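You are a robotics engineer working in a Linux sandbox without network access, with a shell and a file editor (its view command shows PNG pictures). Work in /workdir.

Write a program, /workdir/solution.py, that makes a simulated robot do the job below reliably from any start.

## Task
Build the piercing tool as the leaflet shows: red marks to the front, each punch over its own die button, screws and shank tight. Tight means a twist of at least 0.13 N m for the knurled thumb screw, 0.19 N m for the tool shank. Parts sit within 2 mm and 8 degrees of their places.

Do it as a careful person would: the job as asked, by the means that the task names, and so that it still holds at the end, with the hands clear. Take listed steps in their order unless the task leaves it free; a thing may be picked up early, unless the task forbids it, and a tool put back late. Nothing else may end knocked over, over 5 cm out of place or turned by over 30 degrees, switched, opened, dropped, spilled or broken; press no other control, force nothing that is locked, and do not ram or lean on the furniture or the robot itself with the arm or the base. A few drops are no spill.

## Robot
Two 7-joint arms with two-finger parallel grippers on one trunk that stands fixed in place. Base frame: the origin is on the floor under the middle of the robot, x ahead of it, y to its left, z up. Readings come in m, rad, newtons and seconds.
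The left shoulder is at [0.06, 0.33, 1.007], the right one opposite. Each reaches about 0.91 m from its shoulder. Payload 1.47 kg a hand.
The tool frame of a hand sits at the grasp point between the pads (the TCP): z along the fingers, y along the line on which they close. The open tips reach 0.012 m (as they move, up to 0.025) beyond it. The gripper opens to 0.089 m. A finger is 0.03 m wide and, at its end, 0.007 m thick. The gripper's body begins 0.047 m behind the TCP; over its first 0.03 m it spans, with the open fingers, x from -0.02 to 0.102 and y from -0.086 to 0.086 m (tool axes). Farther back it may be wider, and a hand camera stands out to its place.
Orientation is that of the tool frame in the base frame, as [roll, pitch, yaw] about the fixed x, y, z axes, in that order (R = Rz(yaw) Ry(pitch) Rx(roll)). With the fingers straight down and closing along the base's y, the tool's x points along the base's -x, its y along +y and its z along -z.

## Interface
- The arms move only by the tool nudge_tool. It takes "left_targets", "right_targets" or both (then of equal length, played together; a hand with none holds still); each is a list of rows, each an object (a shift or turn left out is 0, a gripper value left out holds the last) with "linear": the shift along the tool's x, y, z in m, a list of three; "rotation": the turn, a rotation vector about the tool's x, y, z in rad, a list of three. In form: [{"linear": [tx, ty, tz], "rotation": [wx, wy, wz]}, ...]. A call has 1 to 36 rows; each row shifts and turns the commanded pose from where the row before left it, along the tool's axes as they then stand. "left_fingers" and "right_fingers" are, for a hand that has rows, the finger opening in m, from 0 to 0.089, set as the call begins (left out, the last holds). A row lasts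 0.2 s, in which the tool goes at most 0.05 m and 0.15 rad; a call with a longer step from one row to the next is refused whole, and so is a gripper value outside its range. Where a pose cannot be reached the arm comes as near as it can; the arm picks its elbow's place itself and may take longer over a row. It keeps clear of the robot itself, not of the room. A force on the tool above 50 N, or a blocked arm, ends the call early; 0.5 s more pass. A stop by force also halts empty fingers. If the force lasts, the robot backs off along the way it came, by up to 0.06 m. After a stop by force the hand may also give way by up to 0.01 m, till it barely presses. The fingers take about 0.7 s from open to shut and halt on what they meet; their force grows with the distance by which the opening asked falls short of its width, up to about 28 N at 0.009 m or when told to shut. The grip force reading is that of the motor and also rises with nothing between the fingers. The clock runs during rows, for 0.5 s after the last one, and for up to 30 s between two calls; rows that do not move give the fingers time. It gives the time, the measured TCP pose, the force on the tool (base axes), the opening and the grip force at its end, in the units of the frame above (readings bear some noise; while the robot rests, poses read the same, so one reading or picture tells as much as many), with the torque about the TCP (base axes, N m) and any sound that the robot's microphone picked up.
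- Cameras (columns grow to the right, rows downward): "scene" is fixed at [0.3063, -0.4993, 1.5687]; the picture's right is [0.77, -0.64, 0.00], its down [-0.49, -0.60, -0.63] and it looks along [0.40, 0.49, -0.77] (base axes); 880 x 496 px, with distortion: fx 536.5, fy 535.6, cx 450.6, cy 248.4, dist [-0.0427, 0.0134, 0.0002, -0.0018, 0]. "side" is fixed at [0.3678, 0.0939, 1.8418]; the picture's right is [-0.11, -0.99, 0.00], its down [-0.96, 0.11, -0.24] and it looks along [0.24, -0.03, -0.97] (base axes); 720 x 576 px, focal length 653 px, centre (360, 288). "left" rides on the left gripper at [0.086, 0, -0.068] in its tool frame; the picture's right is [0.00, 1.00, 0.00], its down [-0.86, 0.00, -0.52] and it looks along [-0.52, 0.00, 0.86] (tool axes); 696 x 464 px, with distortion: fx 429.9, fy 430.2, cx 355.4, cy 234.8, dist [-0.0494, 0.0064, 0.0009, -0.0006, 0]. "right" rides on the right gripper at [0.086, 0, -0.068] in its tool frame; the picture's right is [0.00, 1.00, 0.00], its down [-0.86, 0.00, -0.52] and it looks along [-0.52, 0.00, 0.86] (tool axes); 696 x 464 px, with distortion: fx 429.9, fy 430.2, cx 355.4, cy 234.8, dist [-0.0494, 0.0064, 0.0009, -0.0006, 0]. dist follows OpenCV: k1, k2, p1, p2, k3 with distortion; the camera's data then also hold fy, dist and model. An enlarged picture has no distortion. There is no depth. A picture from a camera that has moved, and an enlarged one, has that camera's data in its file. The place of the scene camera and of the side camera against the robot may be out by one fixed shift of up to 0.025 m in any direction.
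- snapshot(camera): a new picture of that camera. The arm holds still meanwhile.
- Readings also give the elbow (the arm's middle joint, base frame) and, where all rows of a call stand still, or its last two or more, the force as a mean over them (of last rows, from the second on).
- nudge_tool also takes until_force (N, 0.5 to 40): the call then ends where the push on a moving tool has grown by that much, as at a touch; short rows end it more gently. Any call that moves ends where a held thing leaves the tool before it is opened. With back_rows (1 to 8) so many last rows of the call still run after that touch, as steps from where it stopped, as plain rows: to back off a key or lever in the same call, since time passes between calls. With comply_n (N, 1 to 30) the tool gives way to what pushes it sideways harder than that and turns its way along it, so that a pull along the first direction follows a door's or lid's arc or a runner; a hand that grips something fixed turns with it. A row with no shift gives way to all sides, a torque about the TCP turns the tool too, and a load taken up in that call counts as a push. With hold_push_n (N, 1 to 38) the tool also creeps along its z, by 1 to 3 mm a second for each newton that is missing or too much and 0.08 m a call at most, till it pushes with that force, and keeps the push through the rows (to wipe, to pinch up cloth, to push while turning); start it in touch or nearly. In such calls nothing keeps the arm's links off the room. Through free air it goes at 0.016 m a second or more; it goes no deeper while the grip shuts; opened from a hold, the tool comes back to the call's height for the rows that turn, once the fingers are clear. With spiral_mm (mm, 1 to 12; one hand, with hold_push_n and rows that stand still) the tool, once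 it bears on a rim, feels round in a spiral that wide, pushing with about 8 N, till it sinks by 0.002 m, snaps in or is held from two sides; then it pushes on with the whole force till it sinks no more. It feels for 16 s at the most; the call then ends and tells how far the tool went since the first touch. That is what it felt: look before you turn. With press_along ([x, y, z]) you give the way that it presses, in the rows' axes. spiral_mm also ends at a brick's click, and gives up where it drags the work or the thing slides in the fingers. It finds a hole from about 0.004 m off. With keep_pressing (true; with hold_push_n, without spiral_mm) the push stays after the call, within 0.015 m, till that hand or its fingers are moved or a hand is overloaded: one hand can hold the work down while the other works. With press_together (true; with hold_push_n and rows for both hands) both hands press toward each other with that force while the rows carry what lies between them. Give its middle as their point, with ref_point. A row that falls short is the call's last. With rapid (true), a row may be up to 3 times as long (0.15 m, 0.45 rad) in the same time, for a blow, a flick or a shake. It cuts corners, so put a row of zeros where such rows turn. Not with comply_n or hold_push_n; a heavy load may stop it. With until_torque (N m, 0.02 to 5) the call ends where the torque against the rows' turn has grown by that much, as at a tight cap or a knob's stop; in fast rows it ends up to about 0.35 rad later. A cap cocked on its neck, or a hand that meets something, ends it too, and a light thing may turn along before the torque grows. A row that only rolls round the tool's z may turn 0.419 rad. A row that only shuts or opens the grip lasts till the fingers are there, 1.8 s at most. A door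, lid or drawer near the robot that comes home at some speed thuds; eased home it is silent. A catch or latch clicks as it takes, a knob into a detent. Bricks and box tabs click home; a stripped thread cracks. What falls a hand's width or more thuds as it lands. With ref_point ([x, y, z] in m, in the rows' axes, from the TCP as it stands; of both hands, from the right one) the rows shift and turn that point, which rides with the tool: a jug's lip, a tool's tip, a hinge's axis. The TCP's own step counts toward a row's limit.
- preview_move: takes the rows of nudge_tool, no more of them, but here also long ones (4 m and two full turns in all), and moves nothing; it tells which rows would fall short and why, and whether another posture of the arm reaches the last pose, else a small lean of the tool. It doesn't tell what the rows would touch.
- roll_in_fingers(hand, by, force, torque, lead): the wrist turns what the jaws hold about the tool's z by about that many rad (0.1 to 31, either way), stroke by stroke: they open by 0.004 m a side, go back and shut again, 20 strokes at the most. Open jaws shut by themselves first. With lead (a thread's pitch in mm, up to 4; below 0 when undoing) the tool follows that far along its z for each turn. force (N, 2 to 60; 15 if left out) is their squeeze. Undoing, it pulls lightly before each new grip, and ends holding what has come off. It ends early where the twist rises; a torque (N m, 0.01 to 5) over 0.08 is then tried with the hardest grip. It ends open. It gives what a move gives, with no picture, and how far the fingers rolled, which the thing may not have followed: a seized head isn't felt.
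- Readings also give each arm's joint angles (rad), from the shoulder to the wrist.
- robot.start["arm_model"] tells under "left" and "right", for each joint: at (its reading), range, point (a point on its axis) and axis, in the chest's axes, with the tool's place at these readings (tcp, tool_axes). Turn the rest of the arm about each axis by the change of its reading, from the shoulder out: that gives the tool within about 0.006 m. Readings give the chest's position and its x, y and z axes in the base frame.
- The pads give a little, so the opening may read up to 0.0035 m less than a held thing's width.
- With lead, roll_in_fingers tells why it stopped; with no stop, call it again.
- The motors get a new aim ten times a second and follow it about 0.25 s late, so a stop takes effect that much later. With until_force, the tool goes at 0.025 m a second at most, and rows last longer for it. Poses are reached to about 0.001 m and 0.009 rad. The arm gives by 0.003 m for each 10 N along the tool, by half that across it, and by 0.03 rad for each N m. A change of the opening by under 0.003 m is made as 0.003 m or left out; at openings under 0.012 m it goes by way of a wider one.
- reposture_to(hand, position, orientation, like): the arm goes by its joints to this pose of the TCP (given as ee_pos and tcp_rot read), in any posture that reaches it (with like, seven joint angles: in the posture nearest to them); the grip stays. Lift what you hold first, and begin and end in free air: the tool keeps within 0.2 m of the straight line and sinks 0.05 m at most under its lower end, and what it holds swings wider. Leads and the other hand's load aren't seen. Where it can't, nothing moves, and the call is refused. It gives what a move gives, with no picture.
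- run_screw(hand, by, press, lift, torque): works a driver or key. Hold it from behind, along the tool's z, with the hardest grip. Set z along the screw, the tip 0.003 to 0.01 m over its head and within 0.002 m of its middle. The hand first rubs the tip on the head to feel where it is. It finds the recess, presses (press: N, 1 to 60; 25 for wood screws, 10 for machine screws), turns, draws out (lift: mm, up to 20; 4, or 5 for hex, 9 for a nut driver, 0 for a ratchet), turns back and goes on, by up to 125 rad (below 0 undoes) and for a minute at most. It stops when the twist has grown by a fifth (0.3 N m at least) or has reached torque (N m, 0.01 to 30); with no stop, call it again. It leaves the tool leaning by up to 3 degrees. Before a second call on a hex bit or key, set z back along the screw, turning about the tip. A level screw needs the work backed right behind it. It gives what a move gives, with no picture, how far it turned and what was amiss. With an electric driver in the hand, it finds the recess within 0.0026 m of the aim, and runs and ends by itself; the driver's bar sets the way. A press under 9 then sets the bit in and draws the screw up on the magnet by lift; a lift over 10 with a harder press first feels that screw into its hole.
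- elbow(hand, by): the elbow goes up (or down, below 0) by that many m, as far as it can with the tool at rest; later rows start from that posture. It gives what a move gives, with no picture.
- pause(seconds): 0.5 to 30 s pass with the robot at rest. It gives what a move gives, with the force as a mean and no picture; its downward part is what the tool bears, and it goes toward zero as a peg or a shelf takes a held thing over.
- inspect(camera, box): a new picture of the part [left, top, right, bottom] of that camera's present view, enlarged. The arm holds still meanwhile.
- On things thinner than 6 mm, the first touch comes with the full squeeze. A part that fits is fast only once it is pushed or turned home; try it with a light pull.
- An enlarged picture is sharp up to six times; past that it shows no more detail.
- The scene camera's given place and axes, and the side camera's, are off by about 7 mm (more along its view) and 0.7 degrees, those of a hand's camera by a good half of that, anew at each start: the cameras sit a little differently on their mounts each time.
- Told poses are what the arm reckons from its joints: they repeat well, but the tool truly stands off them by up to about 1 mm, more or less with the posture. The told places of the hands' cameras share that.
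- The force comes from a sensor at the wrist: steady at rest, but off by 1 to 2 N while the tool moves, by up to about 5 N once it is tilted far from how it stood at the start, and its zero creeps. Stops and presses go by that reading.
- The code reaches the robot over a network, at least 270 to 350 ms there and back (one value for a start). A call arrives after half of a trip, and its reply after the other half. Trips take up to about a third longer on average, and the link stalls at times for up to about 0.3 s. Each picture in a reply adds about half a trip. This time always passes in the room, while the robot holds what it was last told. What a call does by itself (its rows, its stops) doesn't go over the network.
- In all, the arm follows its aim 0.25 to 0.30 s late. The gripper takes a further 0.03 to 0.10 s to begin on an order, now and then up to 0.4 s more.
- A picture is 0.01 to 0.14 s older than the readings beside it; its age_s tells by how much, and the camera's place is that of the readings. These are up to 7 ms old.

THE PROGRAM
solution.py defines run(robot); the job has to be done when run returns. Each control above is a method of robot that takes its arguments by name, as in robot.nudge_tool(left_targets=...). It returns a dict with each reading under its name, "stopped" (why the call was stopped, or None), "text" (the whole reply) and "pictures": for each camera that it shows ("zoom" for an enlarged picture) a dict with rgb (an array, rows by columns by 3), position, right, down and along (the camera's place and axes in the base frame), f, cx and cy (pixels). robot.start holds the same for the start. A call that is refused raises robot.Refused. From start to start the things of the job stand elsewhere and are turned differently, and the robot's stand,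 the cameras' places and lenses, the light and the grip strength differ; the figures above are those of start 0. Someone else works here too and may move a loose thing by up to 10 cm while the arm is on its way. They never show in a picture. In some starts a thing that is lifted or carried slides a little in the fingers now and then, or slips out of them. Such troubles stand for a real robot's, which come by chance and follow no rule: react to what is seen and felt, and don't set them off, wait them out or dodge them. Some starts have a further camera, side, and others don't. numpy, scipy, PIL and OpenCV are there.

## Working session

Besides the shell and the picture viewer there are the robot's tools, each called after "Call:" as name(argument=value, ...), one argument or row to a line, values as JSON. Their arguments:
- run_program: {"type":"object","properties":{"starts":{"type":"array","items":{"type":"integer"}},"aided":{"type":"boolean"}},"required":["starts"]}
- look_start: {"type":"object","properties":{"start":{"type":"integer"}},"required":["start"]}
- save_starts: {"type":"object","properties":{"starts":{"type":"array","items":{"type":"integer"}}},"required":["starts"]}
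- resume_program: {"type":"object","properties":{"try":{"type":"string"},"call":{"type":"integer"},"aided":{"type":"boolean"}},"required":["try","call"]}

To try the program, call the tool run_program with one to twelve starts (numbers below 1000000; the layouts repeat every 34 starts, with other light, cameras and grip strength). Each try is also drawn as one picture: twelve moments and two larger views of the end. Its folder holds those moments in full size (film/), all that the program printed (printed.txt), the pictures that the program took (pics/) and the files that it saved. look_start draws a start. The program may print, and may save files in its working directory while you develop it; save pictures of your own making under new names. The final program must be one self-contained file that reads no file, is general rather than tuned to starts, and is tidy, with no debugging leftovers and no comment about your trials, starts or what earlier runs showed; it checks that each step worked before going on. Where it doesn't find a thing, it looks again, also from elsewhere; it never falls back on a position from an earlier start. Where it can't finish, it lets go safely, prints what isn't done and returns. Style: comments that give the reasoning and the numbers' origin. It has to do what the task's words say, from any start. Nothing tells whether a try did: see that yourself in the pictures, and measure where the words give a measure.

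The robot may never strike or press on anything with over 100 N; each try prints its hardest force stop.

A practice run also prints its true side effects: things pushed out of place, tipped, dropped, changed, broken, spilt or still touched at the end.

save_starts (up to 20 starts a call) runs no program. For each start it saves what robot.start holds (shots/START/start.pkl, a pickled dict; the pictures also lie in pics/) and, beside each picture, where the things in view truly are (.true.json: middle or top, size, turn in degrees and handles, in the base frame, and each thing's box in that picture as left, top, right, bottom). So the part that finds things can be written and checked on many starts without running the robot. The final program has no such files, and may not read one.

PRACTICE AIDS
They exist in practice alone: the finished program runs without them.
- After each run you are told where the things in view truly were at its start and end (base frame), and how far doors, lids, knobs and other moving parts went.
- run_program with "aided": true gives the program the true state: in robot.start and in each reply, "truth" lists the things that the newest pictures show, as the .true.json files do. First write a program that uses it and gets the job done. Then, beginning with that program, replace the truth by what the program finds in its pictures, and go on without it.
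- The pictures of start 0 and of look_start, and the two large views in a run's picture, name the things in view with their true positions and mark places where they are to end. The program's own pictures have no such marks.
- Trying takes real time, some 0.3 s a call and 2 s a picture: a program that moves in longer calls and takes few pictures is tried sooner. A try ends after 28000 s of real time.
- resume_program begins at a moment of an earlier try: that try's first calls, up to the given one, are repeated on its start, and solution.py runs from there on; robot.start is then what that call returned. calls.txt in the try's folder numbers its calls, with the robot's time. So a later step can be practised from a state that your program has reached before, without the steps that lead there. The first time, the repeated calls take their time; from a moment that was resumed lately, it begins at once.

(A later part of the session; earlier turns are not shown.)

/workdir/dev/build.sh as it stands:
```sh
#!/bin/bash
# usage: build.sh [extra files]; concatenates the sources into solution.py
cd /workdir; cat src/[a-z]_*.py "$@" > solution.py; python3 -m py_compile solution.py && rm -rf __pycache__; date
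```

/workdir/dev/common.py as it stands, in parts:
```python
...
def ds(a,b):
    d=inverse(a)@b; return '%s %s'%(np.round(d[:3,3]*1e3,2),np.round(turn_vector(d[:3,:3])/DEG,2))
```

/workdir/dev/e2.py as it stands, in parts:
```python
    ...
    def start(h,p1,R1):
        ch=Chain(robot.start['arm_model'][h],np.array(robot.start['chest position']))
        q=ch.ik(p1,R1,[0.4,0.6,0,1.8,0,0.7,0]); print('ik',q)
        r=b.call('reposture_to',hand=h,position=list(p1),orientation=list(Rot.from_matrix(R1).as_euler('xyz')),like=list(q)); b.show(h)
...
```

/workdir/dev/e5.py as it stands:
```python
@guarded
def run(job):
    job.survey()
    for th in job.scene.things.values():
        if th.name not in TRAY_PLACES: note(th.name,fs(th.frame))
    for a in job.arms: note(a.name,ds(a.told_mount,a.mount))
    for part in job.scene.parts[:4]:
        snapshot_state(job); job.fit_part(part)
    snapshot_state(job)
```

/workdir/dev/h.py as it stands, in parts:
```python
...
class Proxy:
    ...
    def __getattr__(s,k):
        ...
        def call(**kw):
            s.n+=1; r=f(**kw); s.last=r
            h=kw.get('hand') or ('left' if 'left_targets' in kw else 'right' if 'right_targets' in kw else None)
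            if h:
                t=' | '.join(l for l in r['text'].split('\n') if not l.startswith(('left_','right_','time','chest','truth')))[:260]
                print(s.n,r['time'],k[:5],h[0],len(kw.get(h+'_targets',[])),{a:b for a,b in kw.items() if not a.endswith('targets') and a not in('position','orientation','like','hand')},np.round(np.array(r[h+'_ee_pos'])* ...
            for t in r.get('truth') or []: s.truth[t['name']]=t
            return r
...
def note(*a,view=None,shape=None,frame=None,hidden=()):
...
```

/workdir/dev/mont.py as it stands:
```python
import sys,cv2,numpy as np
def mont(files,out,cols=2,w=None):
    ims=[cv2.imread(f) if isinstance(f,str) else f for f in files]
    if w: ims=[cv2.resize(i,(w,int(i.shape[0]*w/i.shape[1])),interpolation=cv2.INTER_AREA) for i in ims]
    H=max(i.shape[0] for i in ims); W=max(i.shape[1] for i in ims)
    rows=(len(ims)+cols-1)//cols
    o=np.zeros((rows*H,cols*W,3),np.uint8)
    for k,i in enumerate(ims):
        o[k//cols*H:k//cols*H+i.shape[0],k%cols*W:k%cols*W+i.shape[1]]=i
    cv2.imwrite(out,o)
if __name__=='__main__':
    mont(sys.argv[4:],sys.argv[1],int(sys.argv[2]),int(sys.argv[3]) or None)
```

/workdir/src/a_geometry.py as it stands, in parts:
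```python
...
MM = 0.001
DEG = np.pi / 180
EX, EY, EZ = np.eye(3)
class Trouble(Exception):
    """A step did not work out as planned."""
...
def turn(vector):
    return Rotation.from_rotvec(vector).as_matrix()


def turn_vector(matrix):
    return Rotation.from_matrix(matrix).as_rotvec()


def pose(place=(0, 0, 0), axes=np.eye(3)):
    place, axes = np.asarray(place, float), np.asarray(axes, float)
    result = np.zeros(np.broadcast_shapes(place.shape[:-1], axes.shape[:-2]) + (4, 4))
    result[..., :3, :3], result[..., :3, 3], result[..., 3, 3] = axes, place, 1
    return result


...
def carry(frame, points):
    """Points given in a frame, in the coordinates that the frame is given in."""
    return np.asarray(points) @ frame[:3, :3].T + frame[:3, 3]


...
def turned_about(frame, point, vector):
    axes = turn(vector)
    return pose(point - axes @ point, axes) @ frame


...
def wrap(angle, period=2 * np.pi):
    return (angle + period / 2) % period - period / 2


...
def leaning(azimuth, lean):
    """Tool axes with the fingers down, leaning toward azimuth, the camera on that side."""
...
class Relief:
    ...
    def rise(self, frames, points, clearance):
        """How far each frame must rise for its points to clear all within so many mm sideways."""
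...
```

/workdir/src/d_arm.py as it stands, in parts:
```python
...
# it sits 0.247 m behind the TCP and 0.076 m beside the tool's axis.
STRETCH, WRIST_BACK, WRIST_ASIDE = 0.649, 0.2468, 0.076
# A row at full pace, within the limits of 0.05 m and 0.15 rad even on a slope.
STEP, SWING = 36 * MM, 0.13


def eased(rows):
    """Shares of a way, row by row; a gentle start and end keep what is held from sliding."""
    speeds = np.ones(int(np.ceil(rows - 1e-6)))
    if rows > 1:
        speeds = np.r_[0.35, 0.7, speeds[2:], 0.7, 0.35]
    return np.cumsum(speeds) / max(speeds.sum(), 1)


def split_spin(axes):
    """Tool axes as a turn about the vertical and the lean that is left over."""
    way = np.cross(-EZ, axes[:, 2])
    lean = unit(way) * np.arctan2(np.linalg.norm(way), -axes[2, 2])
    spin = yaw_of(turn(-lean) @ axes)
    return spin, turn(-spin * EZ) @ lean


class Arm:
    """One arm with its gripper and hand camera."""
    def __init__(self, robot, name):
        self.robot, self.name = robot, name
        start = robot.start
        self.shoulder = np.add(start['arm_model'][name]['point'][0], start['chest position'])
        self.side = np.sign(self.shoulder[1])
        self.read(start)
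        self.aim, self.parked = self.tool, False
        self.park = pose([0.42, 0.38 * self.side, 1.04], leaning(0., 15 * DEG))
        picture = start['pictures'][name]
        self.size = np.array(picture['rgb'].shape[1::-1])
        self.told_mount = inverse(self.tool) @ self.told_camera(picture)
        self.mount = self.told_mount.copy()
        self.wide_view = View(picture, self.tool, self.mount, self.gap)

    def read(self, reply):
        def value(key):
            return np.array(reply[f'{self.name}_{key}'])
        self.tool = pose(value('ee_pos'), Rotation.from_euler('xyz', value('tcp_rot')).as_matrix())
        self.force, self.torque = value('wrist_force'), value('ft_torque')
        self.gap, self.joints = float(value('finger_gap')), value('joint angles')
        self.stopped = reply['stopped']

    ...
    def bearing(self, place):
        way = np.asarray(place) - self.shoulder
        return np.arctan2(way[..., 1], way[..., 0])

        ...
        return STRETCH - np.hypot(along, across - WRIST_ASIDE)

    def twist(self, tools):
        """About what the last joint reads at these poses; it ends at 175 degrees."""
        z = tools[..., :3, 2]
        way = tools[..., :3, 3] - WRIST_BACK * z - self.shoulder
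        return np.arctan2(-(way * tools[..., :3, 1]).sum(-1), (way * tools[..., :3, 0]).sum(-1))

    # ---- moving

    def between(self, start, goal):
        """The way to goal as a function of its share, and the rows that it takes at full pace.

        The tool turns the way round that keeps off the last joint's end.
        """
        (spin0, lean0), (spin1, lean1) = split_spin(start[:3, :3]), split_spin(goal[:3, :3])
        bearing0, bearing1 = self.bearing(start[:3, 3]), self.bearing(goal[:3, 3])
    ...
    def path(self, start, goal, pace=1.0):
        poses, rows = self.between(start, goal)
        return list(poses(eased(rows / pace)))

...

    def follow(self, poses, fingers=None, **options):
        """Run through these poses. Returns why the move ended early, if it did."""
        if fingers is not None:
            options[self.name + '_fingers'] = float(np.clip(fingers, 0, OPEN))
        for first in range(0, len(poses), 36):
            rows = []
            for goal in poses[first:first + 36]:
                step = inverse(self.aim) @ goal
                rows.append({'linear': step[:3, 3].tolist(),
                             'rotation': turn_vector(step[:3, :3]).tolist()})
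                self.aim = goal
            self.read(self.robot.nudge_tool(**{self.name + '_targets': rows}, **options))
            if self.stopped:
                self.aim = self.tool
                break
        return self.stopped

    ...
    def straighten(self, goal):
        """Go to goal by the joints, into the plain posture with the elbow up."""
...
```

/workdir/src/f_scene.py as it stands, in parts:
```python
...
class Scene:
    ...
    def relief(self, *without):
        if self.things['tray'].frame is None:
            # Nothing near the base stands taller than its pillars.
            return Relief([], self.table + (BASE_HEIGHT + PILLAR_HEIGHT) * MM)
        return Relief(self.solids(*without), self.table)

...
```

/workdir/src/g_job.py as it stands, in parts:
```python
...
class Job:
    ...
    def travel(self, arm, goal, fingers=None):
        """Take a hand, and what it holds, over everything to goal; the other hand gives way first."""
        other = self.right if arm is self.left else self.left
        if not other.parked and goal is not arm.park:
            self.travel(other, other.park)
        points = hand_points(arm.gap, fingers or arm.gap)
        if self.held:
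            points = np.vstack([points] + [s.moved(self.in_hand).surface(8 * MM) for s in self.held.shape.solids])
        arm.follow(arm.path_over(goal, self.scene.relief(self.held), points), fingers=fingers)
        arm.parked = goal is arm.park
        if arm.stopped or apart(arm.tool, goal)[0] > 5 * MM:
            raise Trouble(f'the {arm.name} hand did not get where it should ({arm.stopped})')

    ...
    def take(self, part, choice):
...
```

Call:
run_program(
  starts=[2],
  aided=true,
)

```text
start 2: the program ran to its end; ended at 31 s after 17 calls; force stops 0; side effects: none; picture: runs/011_start2/film.png
truly, at the start (base frame, m): packing plate middle [0.606, 0.336, 0.761], turned -74.0 degrees; die plate middle [0.688, 0.36, 0.764], turned -74.0 degrees; stripper plate middle [0.771, 0.385, 0.764], turned -74.0 degrees; punch holder middle [0.861, 0.447, 0.775], turned 118.0 degrees; backing plate middle [0.568, 0.138, 0.762], turned -83.0 degrees; round die button middle [0.614, -0.127, 0.77], turned -102.0 degrees; round punch middle [0.671, -0.139, 0.772], turned -102.0 degrees; square die button middle [0.603, -0.176, 0.77], turned -102.0 degrees; square punch middle [0.661, -0.188, 0.772], turned -102.0 degrees; oblong die button middle [0.593, -0.225, 0.77], turned -102.0 degrees; oblong punch middle [0.651, -0.237, 0.772], turned -102.0 degrees; triangular die button middle [0.583, -0.274, 0.77], turned -102.0 degrees; triangular punch middle [0.641, -0.286, 0.772], turned -102.0 degrees; dowel pin middle [0.725, -0.15, 0.769], turned -102.0 degrees; die spring middle [0.784, -0.163, 0.792], turned -102.0 degrees; dowel pin middle [0.715, -0.199, 0.769], turned -102.0 degrees
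truly, at the end (base frame, m): packing plate middle [0.606, 0.336, 0.761], turned -74.0 degrees; die plate middle [0.688, 0.36, 0.764], turned -74.0 degrees; stripper plate middle [0.771, 0.385, 0.764], turned -74.0 degrees; punch holder middle [0.861, 0.447, 0.775], turned 118.0 degrees; backing plate middle [0.568, 0.138, 0.762], turned -83.0 degrees; round die button middle [0.614, -0.127, 0.77], turned -102.0 degrees; round punch middle [0.671, -0.139, 0.772], turned -102.0 degrees; square die button middle [0.603, -0.176, 0.77], turned -102.0 degrees; square punch middle [0.661, -0.188, 0.772], turned -102.0 degrees; oblong die button middle [0.593, -0.225, 0.77], turned -102.0 degrees; oblong punch middle [0.651, -0.237, 0.772], turned -102.0 degrees; triangular die button middle [0.583, -0.274, 0.77], turned -102.0 degrees; triangular punch middle [0.641, -0.286, 0.772], turned -102.0 degrees; dowel pin middle [0.725, -0.15, 0.769], turned -102.0 degrees; die spring middle [0.784, -0.163, 0.792], turned -102.0 degrees; dowel pin middle [0.715, -0.199, 0.769], turned -102.0 degrees
88, in run
    try: body(job)
         ~~~~^^^^^
  File "solution.py", line 1294, in run
    job.survey()
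    ~~~~~~~~~~^^
  File "solution.py", line 1132, in survey
    self.view_from(arm, target, 0.27, swing * arm.side, lean)
    ~~~~~~~~~~~~~~^^^^^^^^^^^^^^^^^^^^^^^^^^^^^^^^^^^^^^^^^^^
  File "solution.py", line 1106, in view_from
    self.travel(arm, goal, OPEN)
    ~~~~~~~~~~~^^^^^^^^^^^^^^^^^
  File "solution.py", line 1096, in travel
    raise Trouble(f'the {arm.name} hand did not get where it should ({arm.stopped})')
<run_path>.Trouble: the left hand did not get where it should (None)
```

```bash
cd /workdir; cat runs/011_start2/trace.txt
```

```text
1 3.6 repos r 0 {} [ 420.3 -380.3 1040.3] [-0.16 -0.61  0.    2.45  0.05  1.04 -0.18] F [0.2 0.1 0.3] gap 0.0889 
2 7.3 repos l 0 {} [ 420.1  380.6 1040.1] [-0.16 -0.61 -0.    2.45  0.05  1.04 -0.18] F [-0.2 -0.5 -1.1] gap 0.0889 
3 9.8 nudge l 8 {'left_fingers': 0.089} [ 601.4  380.1 1018.3] [-0.11 -0.11  0.01  2.23  0.12  0.48 -0.19] F [ 0.  -0.9 -0.8] gap 0.0889 left joints allow a turn about the tool's z of: [2.967, -3.316]
5 12.6 nudge l 7 {'left_fingers': 0.089} [ 748.7  379.4 1011.5] [-0.09  0.33  0.02  1.77  0.11  0.38 -0.17] F [-0.3 -0.9 -1.1] gap 0.0889 left joints allow a turn about the tool's z of: [3.491, -3.84]
7 16.0 nudge l 10 {'left_fingers': 0.089} [ 768.2   99.6 1011.4] [ 0.47  0.54 -0.15  1.44 -0.27  0.56  0.55] F [-0.2 -0.8 -0.4] gap 0.0889 left joints allow a turn about the tool's z of: [3.84, -3.142]
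9 18.8 nudge l 7 {'left_fingers': 0.089} [ 591.4   99.5 1017.3] [ 0.61  0.03 -0.14  2.04 -0.41  0.61  0.74] F [ 0.2 -0.6 -0.3] gap 0.0889 left joints allow a turn about the tool's z of: [3.665, -2.269]
11 23.3 nudge l 7 {'left_fingers': 0.089} [671.6 -34.2 931.5] [ 0.71  0.6  -0.13  1.48 -0.44  0.7   1.01] F [-0.1 -0.8 -0.8] gap 0.0889 left joints allow a turn about the tool's z of: [4.363, -2.793]
13 26.5 nudge l 8 {'left_fingers': 0.089} [641.   73.2 902.2] [ 1.2   0.74 -1.1   2.13 -0.82 -0.7   1.16] F [-1.1 -1.  -0.5] gap 0.0889 left joints allow a turn about the tool's z of: [5.411, -5.411]
15 29.2 nudge l 7 {'left_fingers': 0.089} [685.3 120.4 932. ] [ 0.43  1.11 -0.94  0.7  -1.86 -1.29  2.08] F [-0.6 -1.2 -0.1] gap 0.0889 left joints allow a turn about the tool's z of: [5.411, -0.873]
17 31.1 nudge l 7 {'left_fingers': 0.089} [684.9 112.4 932.6] [ 0.39  1.2  -1.06  0.47 -1.79 -1.35  2.25] F [-0.5 -0.9 -0.4] gap 0.0889 left hand out of reach, approached as far as the arm can: row 2 (row 2: the arm is stretched; short by 0.013 m and 0.07 rad) | left joints allow a turn about the tool's z of: [5.236, -0.873]
```

```bash
cd /workdir; cat > dev/k1.py <<'E'
from common import *
import re
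st=pickle.load(open('shots/2/start.pkl','rb'))
class R: start=st
arm=Arm(R,'left'); m=st['arm_model']['left']
at,ax,pt=np.array(m['at']),np.array(m['axis']),np.array(m['point'])+st['chest position']
T0=pose(np.array(m['tcp'])+st['chest position'],np.array(m['tool_axes']).T)
def fk(q):
    T=np.eye(4); J=[]
    for a,p,d in zip(ax,pt,q-at):
        J.append((T[:3,:3]@a,carry(T,p))); T=T@turned_about(np.eye(4),p,a*d)
    T=T@T0
    return T,np.array([np.r_[np.cross(a,T[:3,3]-p),a] for a,p in J]).T
Q=[np.array([float(x) for x in re.findall(r'\[(.*?)\]',l)[1].split()]) for l in open('runs/011_start2/trace.txt')][1:]
print(ds(fk(at)[0],arm.tool))
def step(q,T,W,lam=1e-4,rest=None,k=0):
    for _ in range(3):
        S,J=fk(q); e=np.r_[T[:3,3]-S[:3,3],turn_vector(T[:3,:3]@S[:3,:3].T)]
        Jp=(W[:,None]*J.T)@np.linalg.inv((J*W)@J.T+lam*np.eye(6)); d=Jp@e
        if k: d+=k*(np.eye(7)-Jp@J)@(rest-q)
        q=q+d
    return q
for a,b in zip(Q,Q[1:]):
    q=a.copy()
    for T in arm.path(fk(a)[0],fk(b)[0],0.25): q=step(q,T,np.ones(7))
    print(b,q.round(2))
E
python3 dev/k1.py
```

```text
[-0.  -0.3  0.1] [ 0.02 -0.01 -0.07]
[-0.11 -0.11  0.01  2.23  0.12  0.48 -0.19] [-0.12 -0.11  0.02  2.23  0.12  0.48 -0.19]
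[-0.09  0.33  0.02  1.77  0.11  0.38 -0.17] [-0.09  0.33  0.02  1.77  0.11  0.38 -0.17]
[ 0.47  0.54 -0.15  1.44 -0.27  0.56  0.55] [ 0.47  0.54 -0.15  1.44 -0.27  0.56  0.55]
[ 0.61  0.03 -0.14  2.04 -0.41  0.61  0.74] [ 0.62  0.03 -0.15  2.04 -0.41  0.61  0.74]
[ 0.71  0.6  -0.13  1.48 -0.44  0.7   1.01] [ 0.71  0.6  -0.13  1.48 -0.44  0.7   1.01]
[ 1.2   0.74 -1.1   2.13 -0.82 -0.7   1.16] [ 1.21  0.75 -1.11  2.13 -0.83 -0.71  1.17]
[ 0.43  1.11 -0.94  0.7  -1.86 -1.29  2.08] [ 0.44  1.12 -0.97  0.7  -1.83 -1.3   2.08]
[ 0.39  1.2  -1.06  0.47 -1.79 -1.35  2.25] [ 0.39  1.18 -0.98  0.5  -1.87 -1.33  2.24]
```

```bash
cd /workdir; python3 - <<'E'
p='src/d_arm.py'; s=open(p).read()
s=s.replace('''        self.shoulder = np.add(start['arm_model'][name]['point'][0], start['chest position'])
''','''        model, chest = start['arm_model'][name], pose(start['chest position'], np.transpose(start['chest axes']))
        self.pivots, self.pivot_axes = carry(chest, model['point']), model['axis'] @ chest[:3, :3].T
        self.model_tool = chest @ pose(model['tcp'], np.transpose(model['tool_axes']))
        self.model_joints, self.ranges = np.array(model['at']), np.transpose(model['range'])
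        self.shoulder = self.pivots[0]
''')
old=s[s.index("    # ---- moving"):s.index("    def follow(self")]
new='''    def kinematics(self, joints):
        """The tool's pose at these joint angles, and how it moves with each of them."""
        turns = turn(self.pivot_axes * (joints - self.model_joints)[:, None])
        links = pose(self.pivots - (turns @ self.pivots[..., None])[..., 0], turns)
        for number in range(1, 7):
            links[number] = links[number - 1] @ links[number]
        tool = links[6] @ self.model_tool
        axes = (links[:, :3, :3] @ self.pivot_axes[..., None])[..., 0]
        pivots = (links[:, :3, :3] @ self.pivots[..., None])[..., 0] + links[:, :3, 3]
        return tool, np.hstack([np.cross(axes, tool[:3, 3] - pivots), axes]).T

    def rehearse(self, poses):
        """The joint angles after these poses, or None if one is out of reach.

        The arm follows a path with the least motion of its joints, and so does this.
        """
        joints = self.joints
        for goal in poses:
            for share in (0.3, 0.5, 1, 1):
                tool, jacobian = self.kinematics(joints)
                miss = np.r_[goal[:3, 3] - tool[:3, 3], turn_vector(goal[:3, :3] @ tool[:3, :3].T)]
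                joints = joints + share * jacobian.T @ np.linalg.solve(jacobian @ jacobian.T + 1e-5 * np.eye(6), miss)
            if np.abs(miss).max() > 3 * MM or joints[3] < STRETCHED_ELBOW or np.any(
                    (joints < self.ranges[0] + 0.05) | (joints > self.ranges[1] - 0.05)):
                return None
        return joints

    # ---- moving

    def between(self, start, goal, sway=0.0):
        """The way to goal as a function of its share, and the rows that it takes at full pace.

        The tool turns the way round that keeps off the last joint's end, and midway it
        is tipped sideways by sway.
        """
        (spin0, lean0), (spin1, lean1) = split_spin(start[:3, :3]), split_spin(goal[:3, :3])
        bearing0, bearing1 = self.bearing(start[:3, 3]), self.bearing(goal[:3, 3])
        spin = wrap(spin1 - bearing1) - wrap(spin0 - bearing0) + bearing1 - bearing0
        way, outward = goal[:3, 3] - start[:3, 3], turn(EZ * (bearing0 + bearing1) / 2)[:, 0]

        def poses(shares):
            shares = shares[:, None]
            axes = turn((spin0 + shares * spin) * EZ) @ turn(lean0 + shares * (lean1 - lean0))
            return pose(start[:3, 3] + shares * way,
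                        turn(sway * np.sin(np.pi * shares) * outward) @ axes @ leaning(0., 0.))
        axes = poses(np.linspace(0, 1, 11))[:, :3, :3]
        turning = 10 * np.linalg.norm(turn_vector(axes[1:] @ np.swapaxes(axes[:-1], 1, 2)), axis=1).max()
        return poses, max(np.linalg.norm(way) / STEP, turning / SWING)

    def path(self, start, goal, pace=1.0):
        poses, rows = self.between(start, goal)
        return list(poses(eased(rows / pace)))

    def path_over(self, goal, relief, points, sway):
        """Up, across and down to goal, no higher than these points of the tool need to clear the relief."""
        poses, rows = self.between(self.aim, goal, sway)
        shares = np.r_[0, eased(rows)]
        close = np.interp(np.arange(3 * len(shares) - 2) / 3, np.arange(len(shares)), shares)
        checked, path = poses(close), poses(shares)
        least = checked[:, 2, 3] + relief.rise(checked, points, 12) + 12 * MM
        heights = np.maximum(path[:, 2, 3], ndimage.maximum_filter1d(least, 5, mode='nearest')[::3])
        # No dips, and no slope that a row cannot take.
        heights = np.minimum(np.maximum.accumulate(heights), np.maximum.accumulate(heights[::-1])[::-1])
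        count = np.arange(len(heights))
        path[:, 2, 3] = (heights - 0.8 * STEP * np.abs(count - count[:, None])).max(1)
        return self.path(self.aim, path[0]) + list(path[1:]) + self.path(path[-1], goal)

    def route(self, goal, relief, points):
        """A path over the relief that leaves the arm in a plain posture, or None.

        At a lean of about 45 degrees the hand is in line with the forearm. Passing that
        a little to one side swings the elbow out or flips the wrist, which costs reach;
        the right sway passes straight through.
        """
        best, least = None, 4.0
        for sway in np.array([0, -8, 8, -16, 16, -24, 24, -34, 34]) * DEG:
            path = self.path_over(goal, relief, points, sway)
            joints = self.rehearse(path)
            cost = np.inf if joints is None else joints[2] ** 2 + joints[4] ** 2 + abs(sway)
            if cost < least:
                best, least = path, cost
            if least < 0.7:
                break
        return best

'''
s=s.replace(old,new).replace("STRETCH, WRIST_BACK, WRIST_ASIDE = 0.649, 0.2468, 0.076\n","STRETCH, WRIST_BACK, WRIST_ASIDE = 0.649, 0.2468, 0.076\n# The elbow joint reads 0.40 rad when the arm is straight.\nSTRETCHED_ELBOW = 0.5\n")
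open(p,'w').write(s)
p='src/g_job.py'; s=open(p).read()
s=s.replace('''        arm.follow(arm.path_over(goal, self.scene.relief(self.held), points), fingers=fingers)
''','''        relief = self.scene.relief(self.held)
        path = arm.route(goal, relief, points)
        if path is None:
            # Sort the arm's posture out where there is room to swing, and set out from there.
            note('no route', arm.joints)
            arm.follow(arm.path_over(arm.park, relief, points, 0))
            arm.straighten(arm.park)
            path = arm.route(goal, relief, points)
            if path is None:
                raise Trouble(f'the {arm.name} hand has no way to get there')
        arm.follow(path or [goal], fingers=fingers)
''')
open(p,'w').write(s)
p='dev/h.py'; s=open(p).read()
s=s.replace("'time','chest','truth')))","'time','chest','truth')) and 'joints allow' not in l)")
open(p,'w').write(s)
E
dev/build.sh dev/h.py dev/e5.py
```

```text
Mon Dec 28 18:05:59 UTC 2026
```

Call:
run_program(
  starts=[2],
  aided=true,
)

```text
start 2: the program ran to its end; ended at 251 s after 142 calls; force stops 0; side effects: none; picture: runs/012_start2/film.png
truly, at the start (base frame, m): packing plate middle [0.606, 0.336, 0.761], turned -74.0 degrees; die plate middle [0.688, 0.36, 0.764], turned -74.0 degrees; stripper plate middle [0.771, 0.385, 0.764], turned -74.0 degrees; punch holder middle [0.861, 0.447, 0.775], turned 118.0 degrees; backing plate middle [0.568, 0.138, 0.762], turned -83.0 degrees; round die button middle [0.614, -0.127, 0.77], turned -102.0 degrees; round punch middle [0.671, -0.139, 0.772], turned -102.0 degrees; square die button middle [0.603, -0.176, 0.77], turned -102.0 degrees; square punch middle [0.661, -0.188, 0.772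], turned -102.0 degrees; oblong die button middle [0.593, -0.225, 0.77], turned -102.0 degrees; oblong punch middle [0.651, -0.237, 0.772], turned -102.0 degrees; triangular die button middle [0.583, -0.274, 0.77], turned -102.0 degrees; triangular punch middle [0.641, -0.286, 0.772], turned -102.0 degrees; dowel pin middle [0.725, -0.15, 0.769], turned -102.0 degrees; die spring middle [0.784, -0.163, 0.792], turned -102.0 degrees; dowel pin middle [0.715, -0.199, 0.769], turned -102.0 degrees
truly, at the end (base frame, m): packing plate middle [0.715, 0.032, 0.77], turned -94.0 degrees; die plate middle [0.702, 0.039, 0.782], turned -93.0 degrees; stripper plate middle [0.771, 0.385, 0.764], turned -74.0 degrees; punch holder middle [0.861, 0.447, 0.775], turned 118.0 degrees; backing plate middle [0.568, 0.138, 0.762], turned -83.0 degrees; round die button middle [0.614, -0.127, 0.77], turned -102.0 degrees; round punch middle [0.671, -0.139, 0.772], turned -102.0 degrees; square die button middle [0.603, -0.176, 0.77], turned -102.0 degrees; square punch middle [0.661, -0.188, 0.772], turned -102.0 degrees; oblong die button middle [0.593, -0.225, 0.77], turned -102.0 degrees; oblong punch middle [0.651, -0.237, 0.772], turned -102.0 degrees; triangular die button middle [0.583, -0.274, 0.77], turned -102.0 degrees; triangular punch middle [0.641, -0.286, 0.772], turned -102.0 degrees; dowel pin middle [0.68, 0.039, 0.77], turned -109.0 degrees; die spring middle [0.784, -0.163, 0.792], turned -102.0 degrees; dowel pin middle [0.731, -0.018, 0.774], turned -81.0 degrees
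```

```bash
cd /workdir; R=runs/012_start2; head -17 $R/trace.txt | cut -c1-130; cut -c1-170 $R/log.txt | head -90
```

```text
1 3.6 repos r 0 {} [ 420.  -380.  1039.7] [-0.16 -0.6   0.01  2.45  0.05  1.04 -0.17] F [ 0.1 -0.3  0. ] gap 0.0889 
2 7.3 repos l 0 {} [ 420.1  380.  1040.2] [-0.16 -0.61  0.    2.45  0.05  1.04 -0.18] F [ 0.  -0.5 -0.8] gap 0.0889 
3 9.8 nudge l 8 {'left_fingers': 0.089} [ 601.6  379.9 1018.5] [-0.12 -0.11  0.02  2.23  0.11  0.49 -0.19] F [-0.1 -0.7 -0.4] gap 
5 12.6 nudge l 7 {'left_fingers': 0.089} [ 748.2  379.6 1011.6] [-0.1   0.33  0.02  1.77  0.1   0.39 -0.16] F [-0.3 -0.7 -0.9] gap
7 16.0 nudge l 10 {'left_fingers': 0.089} [ 768.1  100.2 1011.1] [ 0.47  0.54 -0.15  1.44 -0.28  0.56  0.55] F [-0.4 -0.8 -0.3] ga
9 18.8 nudge l 7 {'left_fingers': 0.089} [ 591.3  100.3 1017.9] [ 0.6   0.03 -0.14  2.05 -0.41  0.61  0.74] F [ 0.2 -0.6 -0.3] gap
11 23.3 nudge l 7 {'left_fingers': 0.089} [672.2 -34.7 931.7] [ 0.7   0.6  -0.12  1.47 -0.44  0.7   1.01] F [-0.1 -0.7 -0.4] gap 0
13 27.1 nudge l 11 {'left_fingers': 0.089} [641.   72.1 902.2] [ 0.73  0.45 -0.41  2.24 -0.31 -0.52  0.38] F [-1.1 -1.3 -0.3] gap 
15 31.5 nudge l 14 {'left_fingers': 0.089} [685.6 119.6 932.3] [-0.08  0.43  0.39  1.79  0.3   0.52 -0.87] F [-0.9 -1.  -0.3] gap 
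17 34.5 nudge l 7 {'left_fingers': 0.089} [691.5  22.1 935.2] [ 0.4   0.7   0.08  1.2  -0.07  1.04  0.03] F [-0.2 -0.4 -0.2] gap 0
19 39.3 nudge l 15 {} [ 420.   380.7 1039.4] [ 0.05 -0.62 -0.17  2.45 -0.09  1.04 -0.07] F [ 0.3 -0.3 -0.5] gap 0.0889 
20 42.0 nudge r 9 {'right_fingers': 0.089} [ 601.9 -239.8 1017.8] [-0.14 -0.09  0.31  2.21 -0.13  0.49  0.28] F [ 0.6 -0.1  0.3] g
22 44.8 nudge r 7 {'right_fingers': 0.089} [ 748.3 -200.3 1011.7] [-0.03  0.38  0.26  1.69 -0.48  0.47  0.55] F [0.2 0.1 0.4] gap 
24 47.9 nudge r 8 {'right_fingers': 0.089} [ 681.7  -20.3 1017.8] [ 0.3   0.44  0.28  1.5  -0.55  0.81  0.84] F [0.4 0.  0.3] gap 
26 50.5 nudge r 6 {'right_fingers': 0.089} [673.2  90.  929.8] [ 0.52  0.74  0.25  1.26 -0.7   0.84  1.1 ] F [ 0.4 -0.2  0.1] gap 
28 55.6 nudge r 18 {'right_fingers': 0.089} [646. -20. 900.] [ 0.65  0.5  -0.22  2.14 -0.21 -0.46  0.26] F [ 0.7 -0.2 -0.2] gap 0.
30 60.0 nudge r 14 {'right_fingers': 0.089} [690.  -62.7 930.7] [ 0.01  0.51  0.39  1.68  0.24  0.55 -0.81] F [0.2 0.3 0.6] gap 0.
33 base [711.2  29.5 760.9] yaw -90.07 tilt 0.00
33 tray [ 705.1 -223.2  762.4] yaw -101.73 tilt 0.00
33 rack [970.7  -3.9 737. ] yaw -179.84 tilt 0.00
33 stand [569.9 137.4 738.8] yaw -82.78 tilt 0.00
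33 leaflet [902.5  22.5 742.9] yaw -94.00 tilt 0.00
33 packing plate [606.3 335.1 755.6] yaw -73.51 tilt 1.79
33 die plate [688.8 359.5 755.1] yaw -73.30 tilt 0.63
33 stripper plate [771.8 384.3 755.3] yaw -73.45 tilt 1.04
33 punch holder [862.  446.3 757. ] yaw 118.74 tilt 3.77
33 backing plate [569.4 137.2 756.9] yaw -83.31 tilt 0.50
33 left [-0.84 -1.41  4.24] [0.05 0.27 0.06]
33 right [ 0.97 -0.21 -1.25] [-0.41 -0.21 -0.22]
33 left dowel pin 0.1 right az  -60 lean  15 at [ 0.  0. 29.] w 8 drop 0.0 spare 104 49 twist -4 2 turn -0
35 seen [0.03 0.03 0.11] [ 0.01 -0.    0.04] 0.72
37 down [0.04 0.66 0.99] [ 0.15 -0.11 -0.19] [ 0.2 -0.1 -0.3] None
40 shut [-0.72 -0.19  0.06] [-0.14  0.01  0.2 ] [-1.7  1.2  0.1] 0.0082
41 up [ 0.4 -0.2 -0.2] 0.0082 None
42 joints [ 0.51  0.92  0.07  1.18 -0.1   0.79  0.09] 0.040551050903951884
43 held [ 0.17  0.39 -0.07] [ 0.26 -0.05  0.01] 0.59 [0.22 0.35 0.76]
43 guide [-0.15  0.19 -0.15] [ 0.   -0.   -0.01] 0.9 [0.13 0.12 0.3 ]
47 settled [ 0.17  0.01 15.98] [0.11 0.03 0.02] [ 0.  -0.1 -0.2]
48 held [ 0.23  0.72 -0.13] [ 0.38 -0.08  0.01] 0.63 [0.2  0.33 0.75]
48 guide [-0.14 -0.09 -0.07] [ 0.   -0.   -0.03] 0.9 [0.14 0.13 0.3 ]
52 settled [ 0.19  0.21 14.89] [-0.14 -0.26  0.17] [ 0.3 -0.2  0. ]
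53   at 13.0 [ 0.39  0.21 12.59] [-0.14 -0.26  0.17] [ 0.5 -0.1  0. ] [0.03 0.1  0.01] None
54   at 11.0 [ 0.23  0.5  11.4 ] [-0.04 -0.21  0.17] [ 0.3 -0.7  1. ] [0.11 0.05 0.03] None
55   at 9.0 [ 0.13  0.6  11.4 ] [-0.04 -0.21  0.17] [-0.5 -1.   3.3] [0.05 0.08 0.02] None
56   at 7.0 [-0.14  0.89 11.32] [ 0.05 -0.03  0.19] [-0.3 -0.1  5.1] [0.05 0.03 0.02] None
57   at 2.0 [ 0.59  0.26 11.39] [-0.2  -0.17  0.19] [0.3 0.  0.9] [0.03 0.09 0.02] stopped in row 6 (right hand): the force on the tool changed by as much as was asked; t
60 placed [0.14 0.09 0.16] [-0.02  0.03  0.  ] 0.25
60 right dowel pin 1.5 left  az -140 lean  45 at [ 3.  2. 36.] w 8 drop 0.0 spare 31 117 twist 40 41 turn -0
63 seen [0.44 0.57 0.07] [-0.01  0.01 -0.  ] 0.63
65 down [-0.85  1.09  0.03] [-0.02 -0.07  0.11] [-1.4 -1.7  0.1] None
68 shut [-0.14  0.27  0.74] [-0.02 -0.07  0.11] [-1.3 -1.6  0.2] 0.0082
69 up [-1.4 -1.5 -0.4] 0.0082 None
70 joints [ 0.03  0.89  0.55  1.63  0.32  0.03 -0.95] 0.6880980868777596
71 held [0.48 0.44 0.14] [ 0.14 -0.19  0.02] 0.59 [1.15 0.99 1.05]
71 guide [0.75 0.6  0.21] [ 0.   -0.    0.08] 0.85 [0.19 0.19 0.54]
75 settled [ 0.58  0.92 16.12] [ 0.18 -0.02  0.5 ] [-1.3 -1.2 -0.9]
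76 held [0.21 0.19 0.06] [ 0.1  -0.11  0.  ] 0.53 [1.16 1.02 1.04]
76 guide [-0.13 -0.07 -0.01] [-0.   -0.    0.09] 0.9 [0.29 0.22 0.69]
80 settled [-0.1   0.01 14.89] [-0.16  0.14 -0.19] [-0.9 -1.6 -0.3]
81   at 13.0 [ 1.1  -0.59 12.69] [-0.16  0.14 -0.19] [-0.7 -1.4 -0.3] [ 0.04 -0.14  0.16] None
82   at 11.0 [-0.17 -0.91 10.69] [-0.09  0.2  -0.1 ] [-1.1 -1.4 -0.7] [ 0.04 -0.2   0.18] None
83   at 9.0 [-0.   -0.79 10.49] [-0.16  0.14 -0.19] [-2.7 -0.9  2.5] [ 0.1  -0.15  0.19] None
84   at 7.0 [-0.2  -0.79  6.89] [-0.16  0.14 -0.19] [-1.2 -1.3 -0.7] [ 0.06 -0.19  0.18] None
85   at 2.0 [-0.3  -0.99  1.49] [-0.16  0.14 -0.19] [-1.1 -1.6 -0.2] [ 0.08 -0.18  0.2 ] None
86   at 0.0 [-0.15 -0.69  0.11] [-0.05  0.08 -0.15] [-1.1 -1.3  1.8] [ 0.02 -0.2   0.18] None
87   at -2.0 [-0.1  -0.71  0.18] [-0.18 -0.41 -0.15] [-2.9 -0.8  5.1] [ 0.08 -0.2   0.22] None
88   at -2.0 [-0.1  -0.71  0.18] [-0.18 -0.41 -0.15] [-3.  -0.7  5.2] [ 0.08 -0.21  0.23] None
91 placed [ 0.11 -0.09  1.01] [ 0.03  0.03 -0.  ] 0.63
91 packing plate 3.3 left  az -180 lean  20 at [19.  0.  4.] w 56 drop 2.8 spare 186 34 twist 82 71 turn 0
93 seen [-0.4   0.03  0.56] [ 1.41  0.62 -0.02] 0.75
95 down [-0.79  0.11  0.27] [-0.07  0.08  0.37] [-0.2 -1.  -0.5] None
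98 shut [-0.04  0.24  0.54] [-0.22 -0.2  -0.33] [-0.1 -1.3  0.1] 0.0562
99 up [-0.5 -0.6 -3. ] 0.0562 None
100 joints [ 0.1   1.03  0.49  1.03 -0.11  1.01 -1.17] 1.218525193918974
101 held [-1.11  0.23 -0.16] [0.09 0.67 0.16] 0.6 [0.15 0.1  0.25]
101 guide [-0.08 -0.2  -0.29] [-0.    0.    0.01] 0.88 [0.13 0.16 0.23]
105 settled [-0.19  0.13 36.55] [ 0.18 -0.47  0.32] [-0.4 -1.  -2.9]
106 held [0.02 0.43 0.04] [ 0.18  0.59 -0.01] 0.56 [0.16 0.12 0.27]
106 guide [-0.02 -0.11 -0.09] [-0.   -0.    0.02] 0.94 [0.14 0.16 0.22]
110 settled [-0.05  0.1  36.22] [-0.1   0.28 -0.28] [-0.5 -0.7 -2.7]
111   at 34.0 [ 0.05  0.2  34.32] [-0.1   0.28 -0.28] [-0.2 -0.8 -2.3] [ 0.07 -0.07  0.01] None
112   at 32.0 [ 0.35  0.3  32.62] [-0.1   0.28 -0.28] [-0.3 -0.7 -2.4] [ 0.05 -0.07  0.02] None
113   at 30.0 [ 0.5   0.6  32.04] [ 0.12 -0.07 -0.32] [-1.  -0.7  0.9] [-0.05 -0.19  0.04] None
114   at 28.0 [ 0.17  0.84 31.9 ] [ 0.01 -0.24 -0.24] [-0.8 -0.7  3.1] [-0.11 -0.19  0.03] None
115   at 23.0 [ 0.25  1.52 28.76] [ 0.17 -0.41 -0.29] [-1.4 -0.5  5.6] [-0.18 -0.25  0.03] None
116   at 18.0 [-1.7  -0.46 18.  ] [-0.26  0.16 -0.29] [ 0.  -0.5 -0.7] [ 0.04 -0.17  0.05] stopped in row 6 (left hand): the force on the tool changed by as much as was a
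119 placed [-0.16  0.01  1.11] [-0.   -0.01  0.01] 0.11
119 die plate 1.7 left  az -180 lean  15 at [0. 0. 5.] w 56 drop 1.3 spare 110 33 twist 83 70 turn 0
121 seen [ 0.13 -0.11  1.43] [ 0.7   0.41 -0.13] 0.84
123 down [1.53 0.44 1.85] [ 0.19  0.22 -0.18] [-0.6 -0.6  0.2] None
126 shut [ 0.08 -0.38 -0.29] [-0.32 -0.    0.21] [-2.4 -1.1  0.2] 0.0562
127 up [-0.7 -0.9 -5.7] 0.0562 None
128 joints [ 0.11  1.02  0.46  1.01 -0.16  1.07 -1.16] 1.2224209940309705
129 held [-0.1   0.01 -0.27] [-0.02  0.54  0.03] 0.25 [0.24 0.16 0.38]
129 guide [-0.38 -0.12  0.06] [-0.   -0.   -0.02] 0.95 [0.43 0.1  0.19]
131 settled [-0.04 -0.01 30.95] [-0.09 -0.1  -0.1 ] [-1.  -1.1 -2.7]
132 held [-0.64  0.06 -0.34] [-0.03  0.34  0.27] 0.22 [0.24 0.14 0.36]
132 guide [-0.11  0.32 -0.1 ] [0. 0. 0.] 0.97 [0.47 0.12 0.19]
136 settled [ 0.6  -0.67 30.15] [-0.42 -0.14  0.13] [-0.3 -0.1 -4.5]
137   at 28.0 [ 0.84 -0.17 29.77] [-0.21 -0.43  0.08] [-0.6  0.4 -2. ] [-0.08 -0.15  0.03] None
138   at 26.0 [ 0.54 -0.07 28.07] [-0.21 -0.43  0.08] [-0.9  0.8 -1.7] [-0.16 -0.13  0.  ] None
139   at 24.0 [-0.2  -0.67 23.45] [-0.42 -0.14  0.13] [-0.9 -0.4 -0.1] [ 0.05 -0.13  0.04] stopped in row 4 (left hand): the force on the tool changed by as much as was a
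142 placed [ 0.01 -0.01 -0.21] [ 0.01 -0.01 -0.03] 0.18
```

```bash
cd /workdir; R=runs/012_start2; python3 dev/mont.py v/a.png 3 520 $R/n0035_seen.jpg $R/n0048_held.jpg $R/n0060_placed.jpg $R/n0076_held.jpg $R/n0091_placed.jpg $R/n0106_held.jpg $R/n0119_placed.jpg $R/n0132_held.jpg $R/n0142_placed.jpg; sed -n '/^5[3-9] /p;/^11[5-8] /p' $R/trace.txt | cut -c1-420
```

```text
53 109.6 nudge r 4 {'until_force': 6} [688.   57.2 814. ] [ 0.51  0.94  0.08  1.15 -0.09  0.81  0.08] F [ 0.5 -0.1  0. ] gap 0.0082 
54 111.3 nudge r 4 {'until_force': 6} [688.2  57.3 812.8] [ 0.51  0.95  0.08  1.15 -0.09  0.81  0.08] F [ 0.3 -0.7  1. ] gap 0.0082 
55 113.0 nudge r 4 {'until_force': 6} [688.3  57.4 812.8] [ 0.51  0.95  0.08  1.15 -0.09  0.81  0.08] F [-0.5 -1.   3.3] gap 0.0082 
56 114.7 nudge r 4 {'until_force': 6} [688.5  57.5 812.7] [ 0.5   0.94  0.08  1.15 -0.09  0.8   0.08] F [-0.3 -0.1  5.1] gap 0.0082 
57 116.9 nudge r 6 {'until_force': 6} [688.1  56.9 812.8] [ 0.5   0.95  0.08  1.15 -0.09  0.81  0.08] F [0.3 0.  0.9] gap 0.0082 stopped in row 6 (right hand): the force on the tool changed by as much as was asked; the commanded pose now lies on the row's line, as far along as the tool got
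58 118.2 nudge r 1 {'right_fingers': 0.013000000000000001} [687.3  57.4 812.7] [ 0.51  0.94  0.08  1.15 -0.09  0.81  0.08] F [ 0.3 -0.6  0.1] gap 0.0129 
59 120.0 nudge r 1 {'until_force': 8} [687.7  57.2 837.8] [ 0.5   0.91  0.08  1.13 -0.09  0.85  0.08] F [ 0.8 -0.3 -0.2] gap 0.0129 
115 209.9 nudge l 6 {'until_force': 6} [713.6  16.1 814.1] [ 0.09  1.06  0.5   1.02 -0.09  0.99 -1.2 ] F [-1.4 -0.5  5.6] gap 0.0562 
116 212.3 nudge l 6 {'until_force': 6} [711.8  17.8 803.2] [ 0.09  1.07  0.5   1.03 -0.1   0.99 -1.2 ] F [ 0.  -0.5 -0.7] gap 0.0562 stopped in row 6 (left hand): the force on the tool changed by as much as was asked; the commanded pose now lies on the row's line, as far along as the tool got
117 214.0 nudge l 1 {'left_fingers': 0.061} [712.   16.1 803. ] [ 0.09  1.08  0.5   1.02 -0.1   0.99 -1.2 ] F [-0.5 -0.5  0.5] gap 0.0608 
118 215.3 nudge l 1 {'until_force': 8} [712.1  16.4 813.5] [ 0.09  1.07  0.5   1.02 -0.1   1.01 -1.19] F [-0.8 -0.7 -0.2] gap 0.0608 
```

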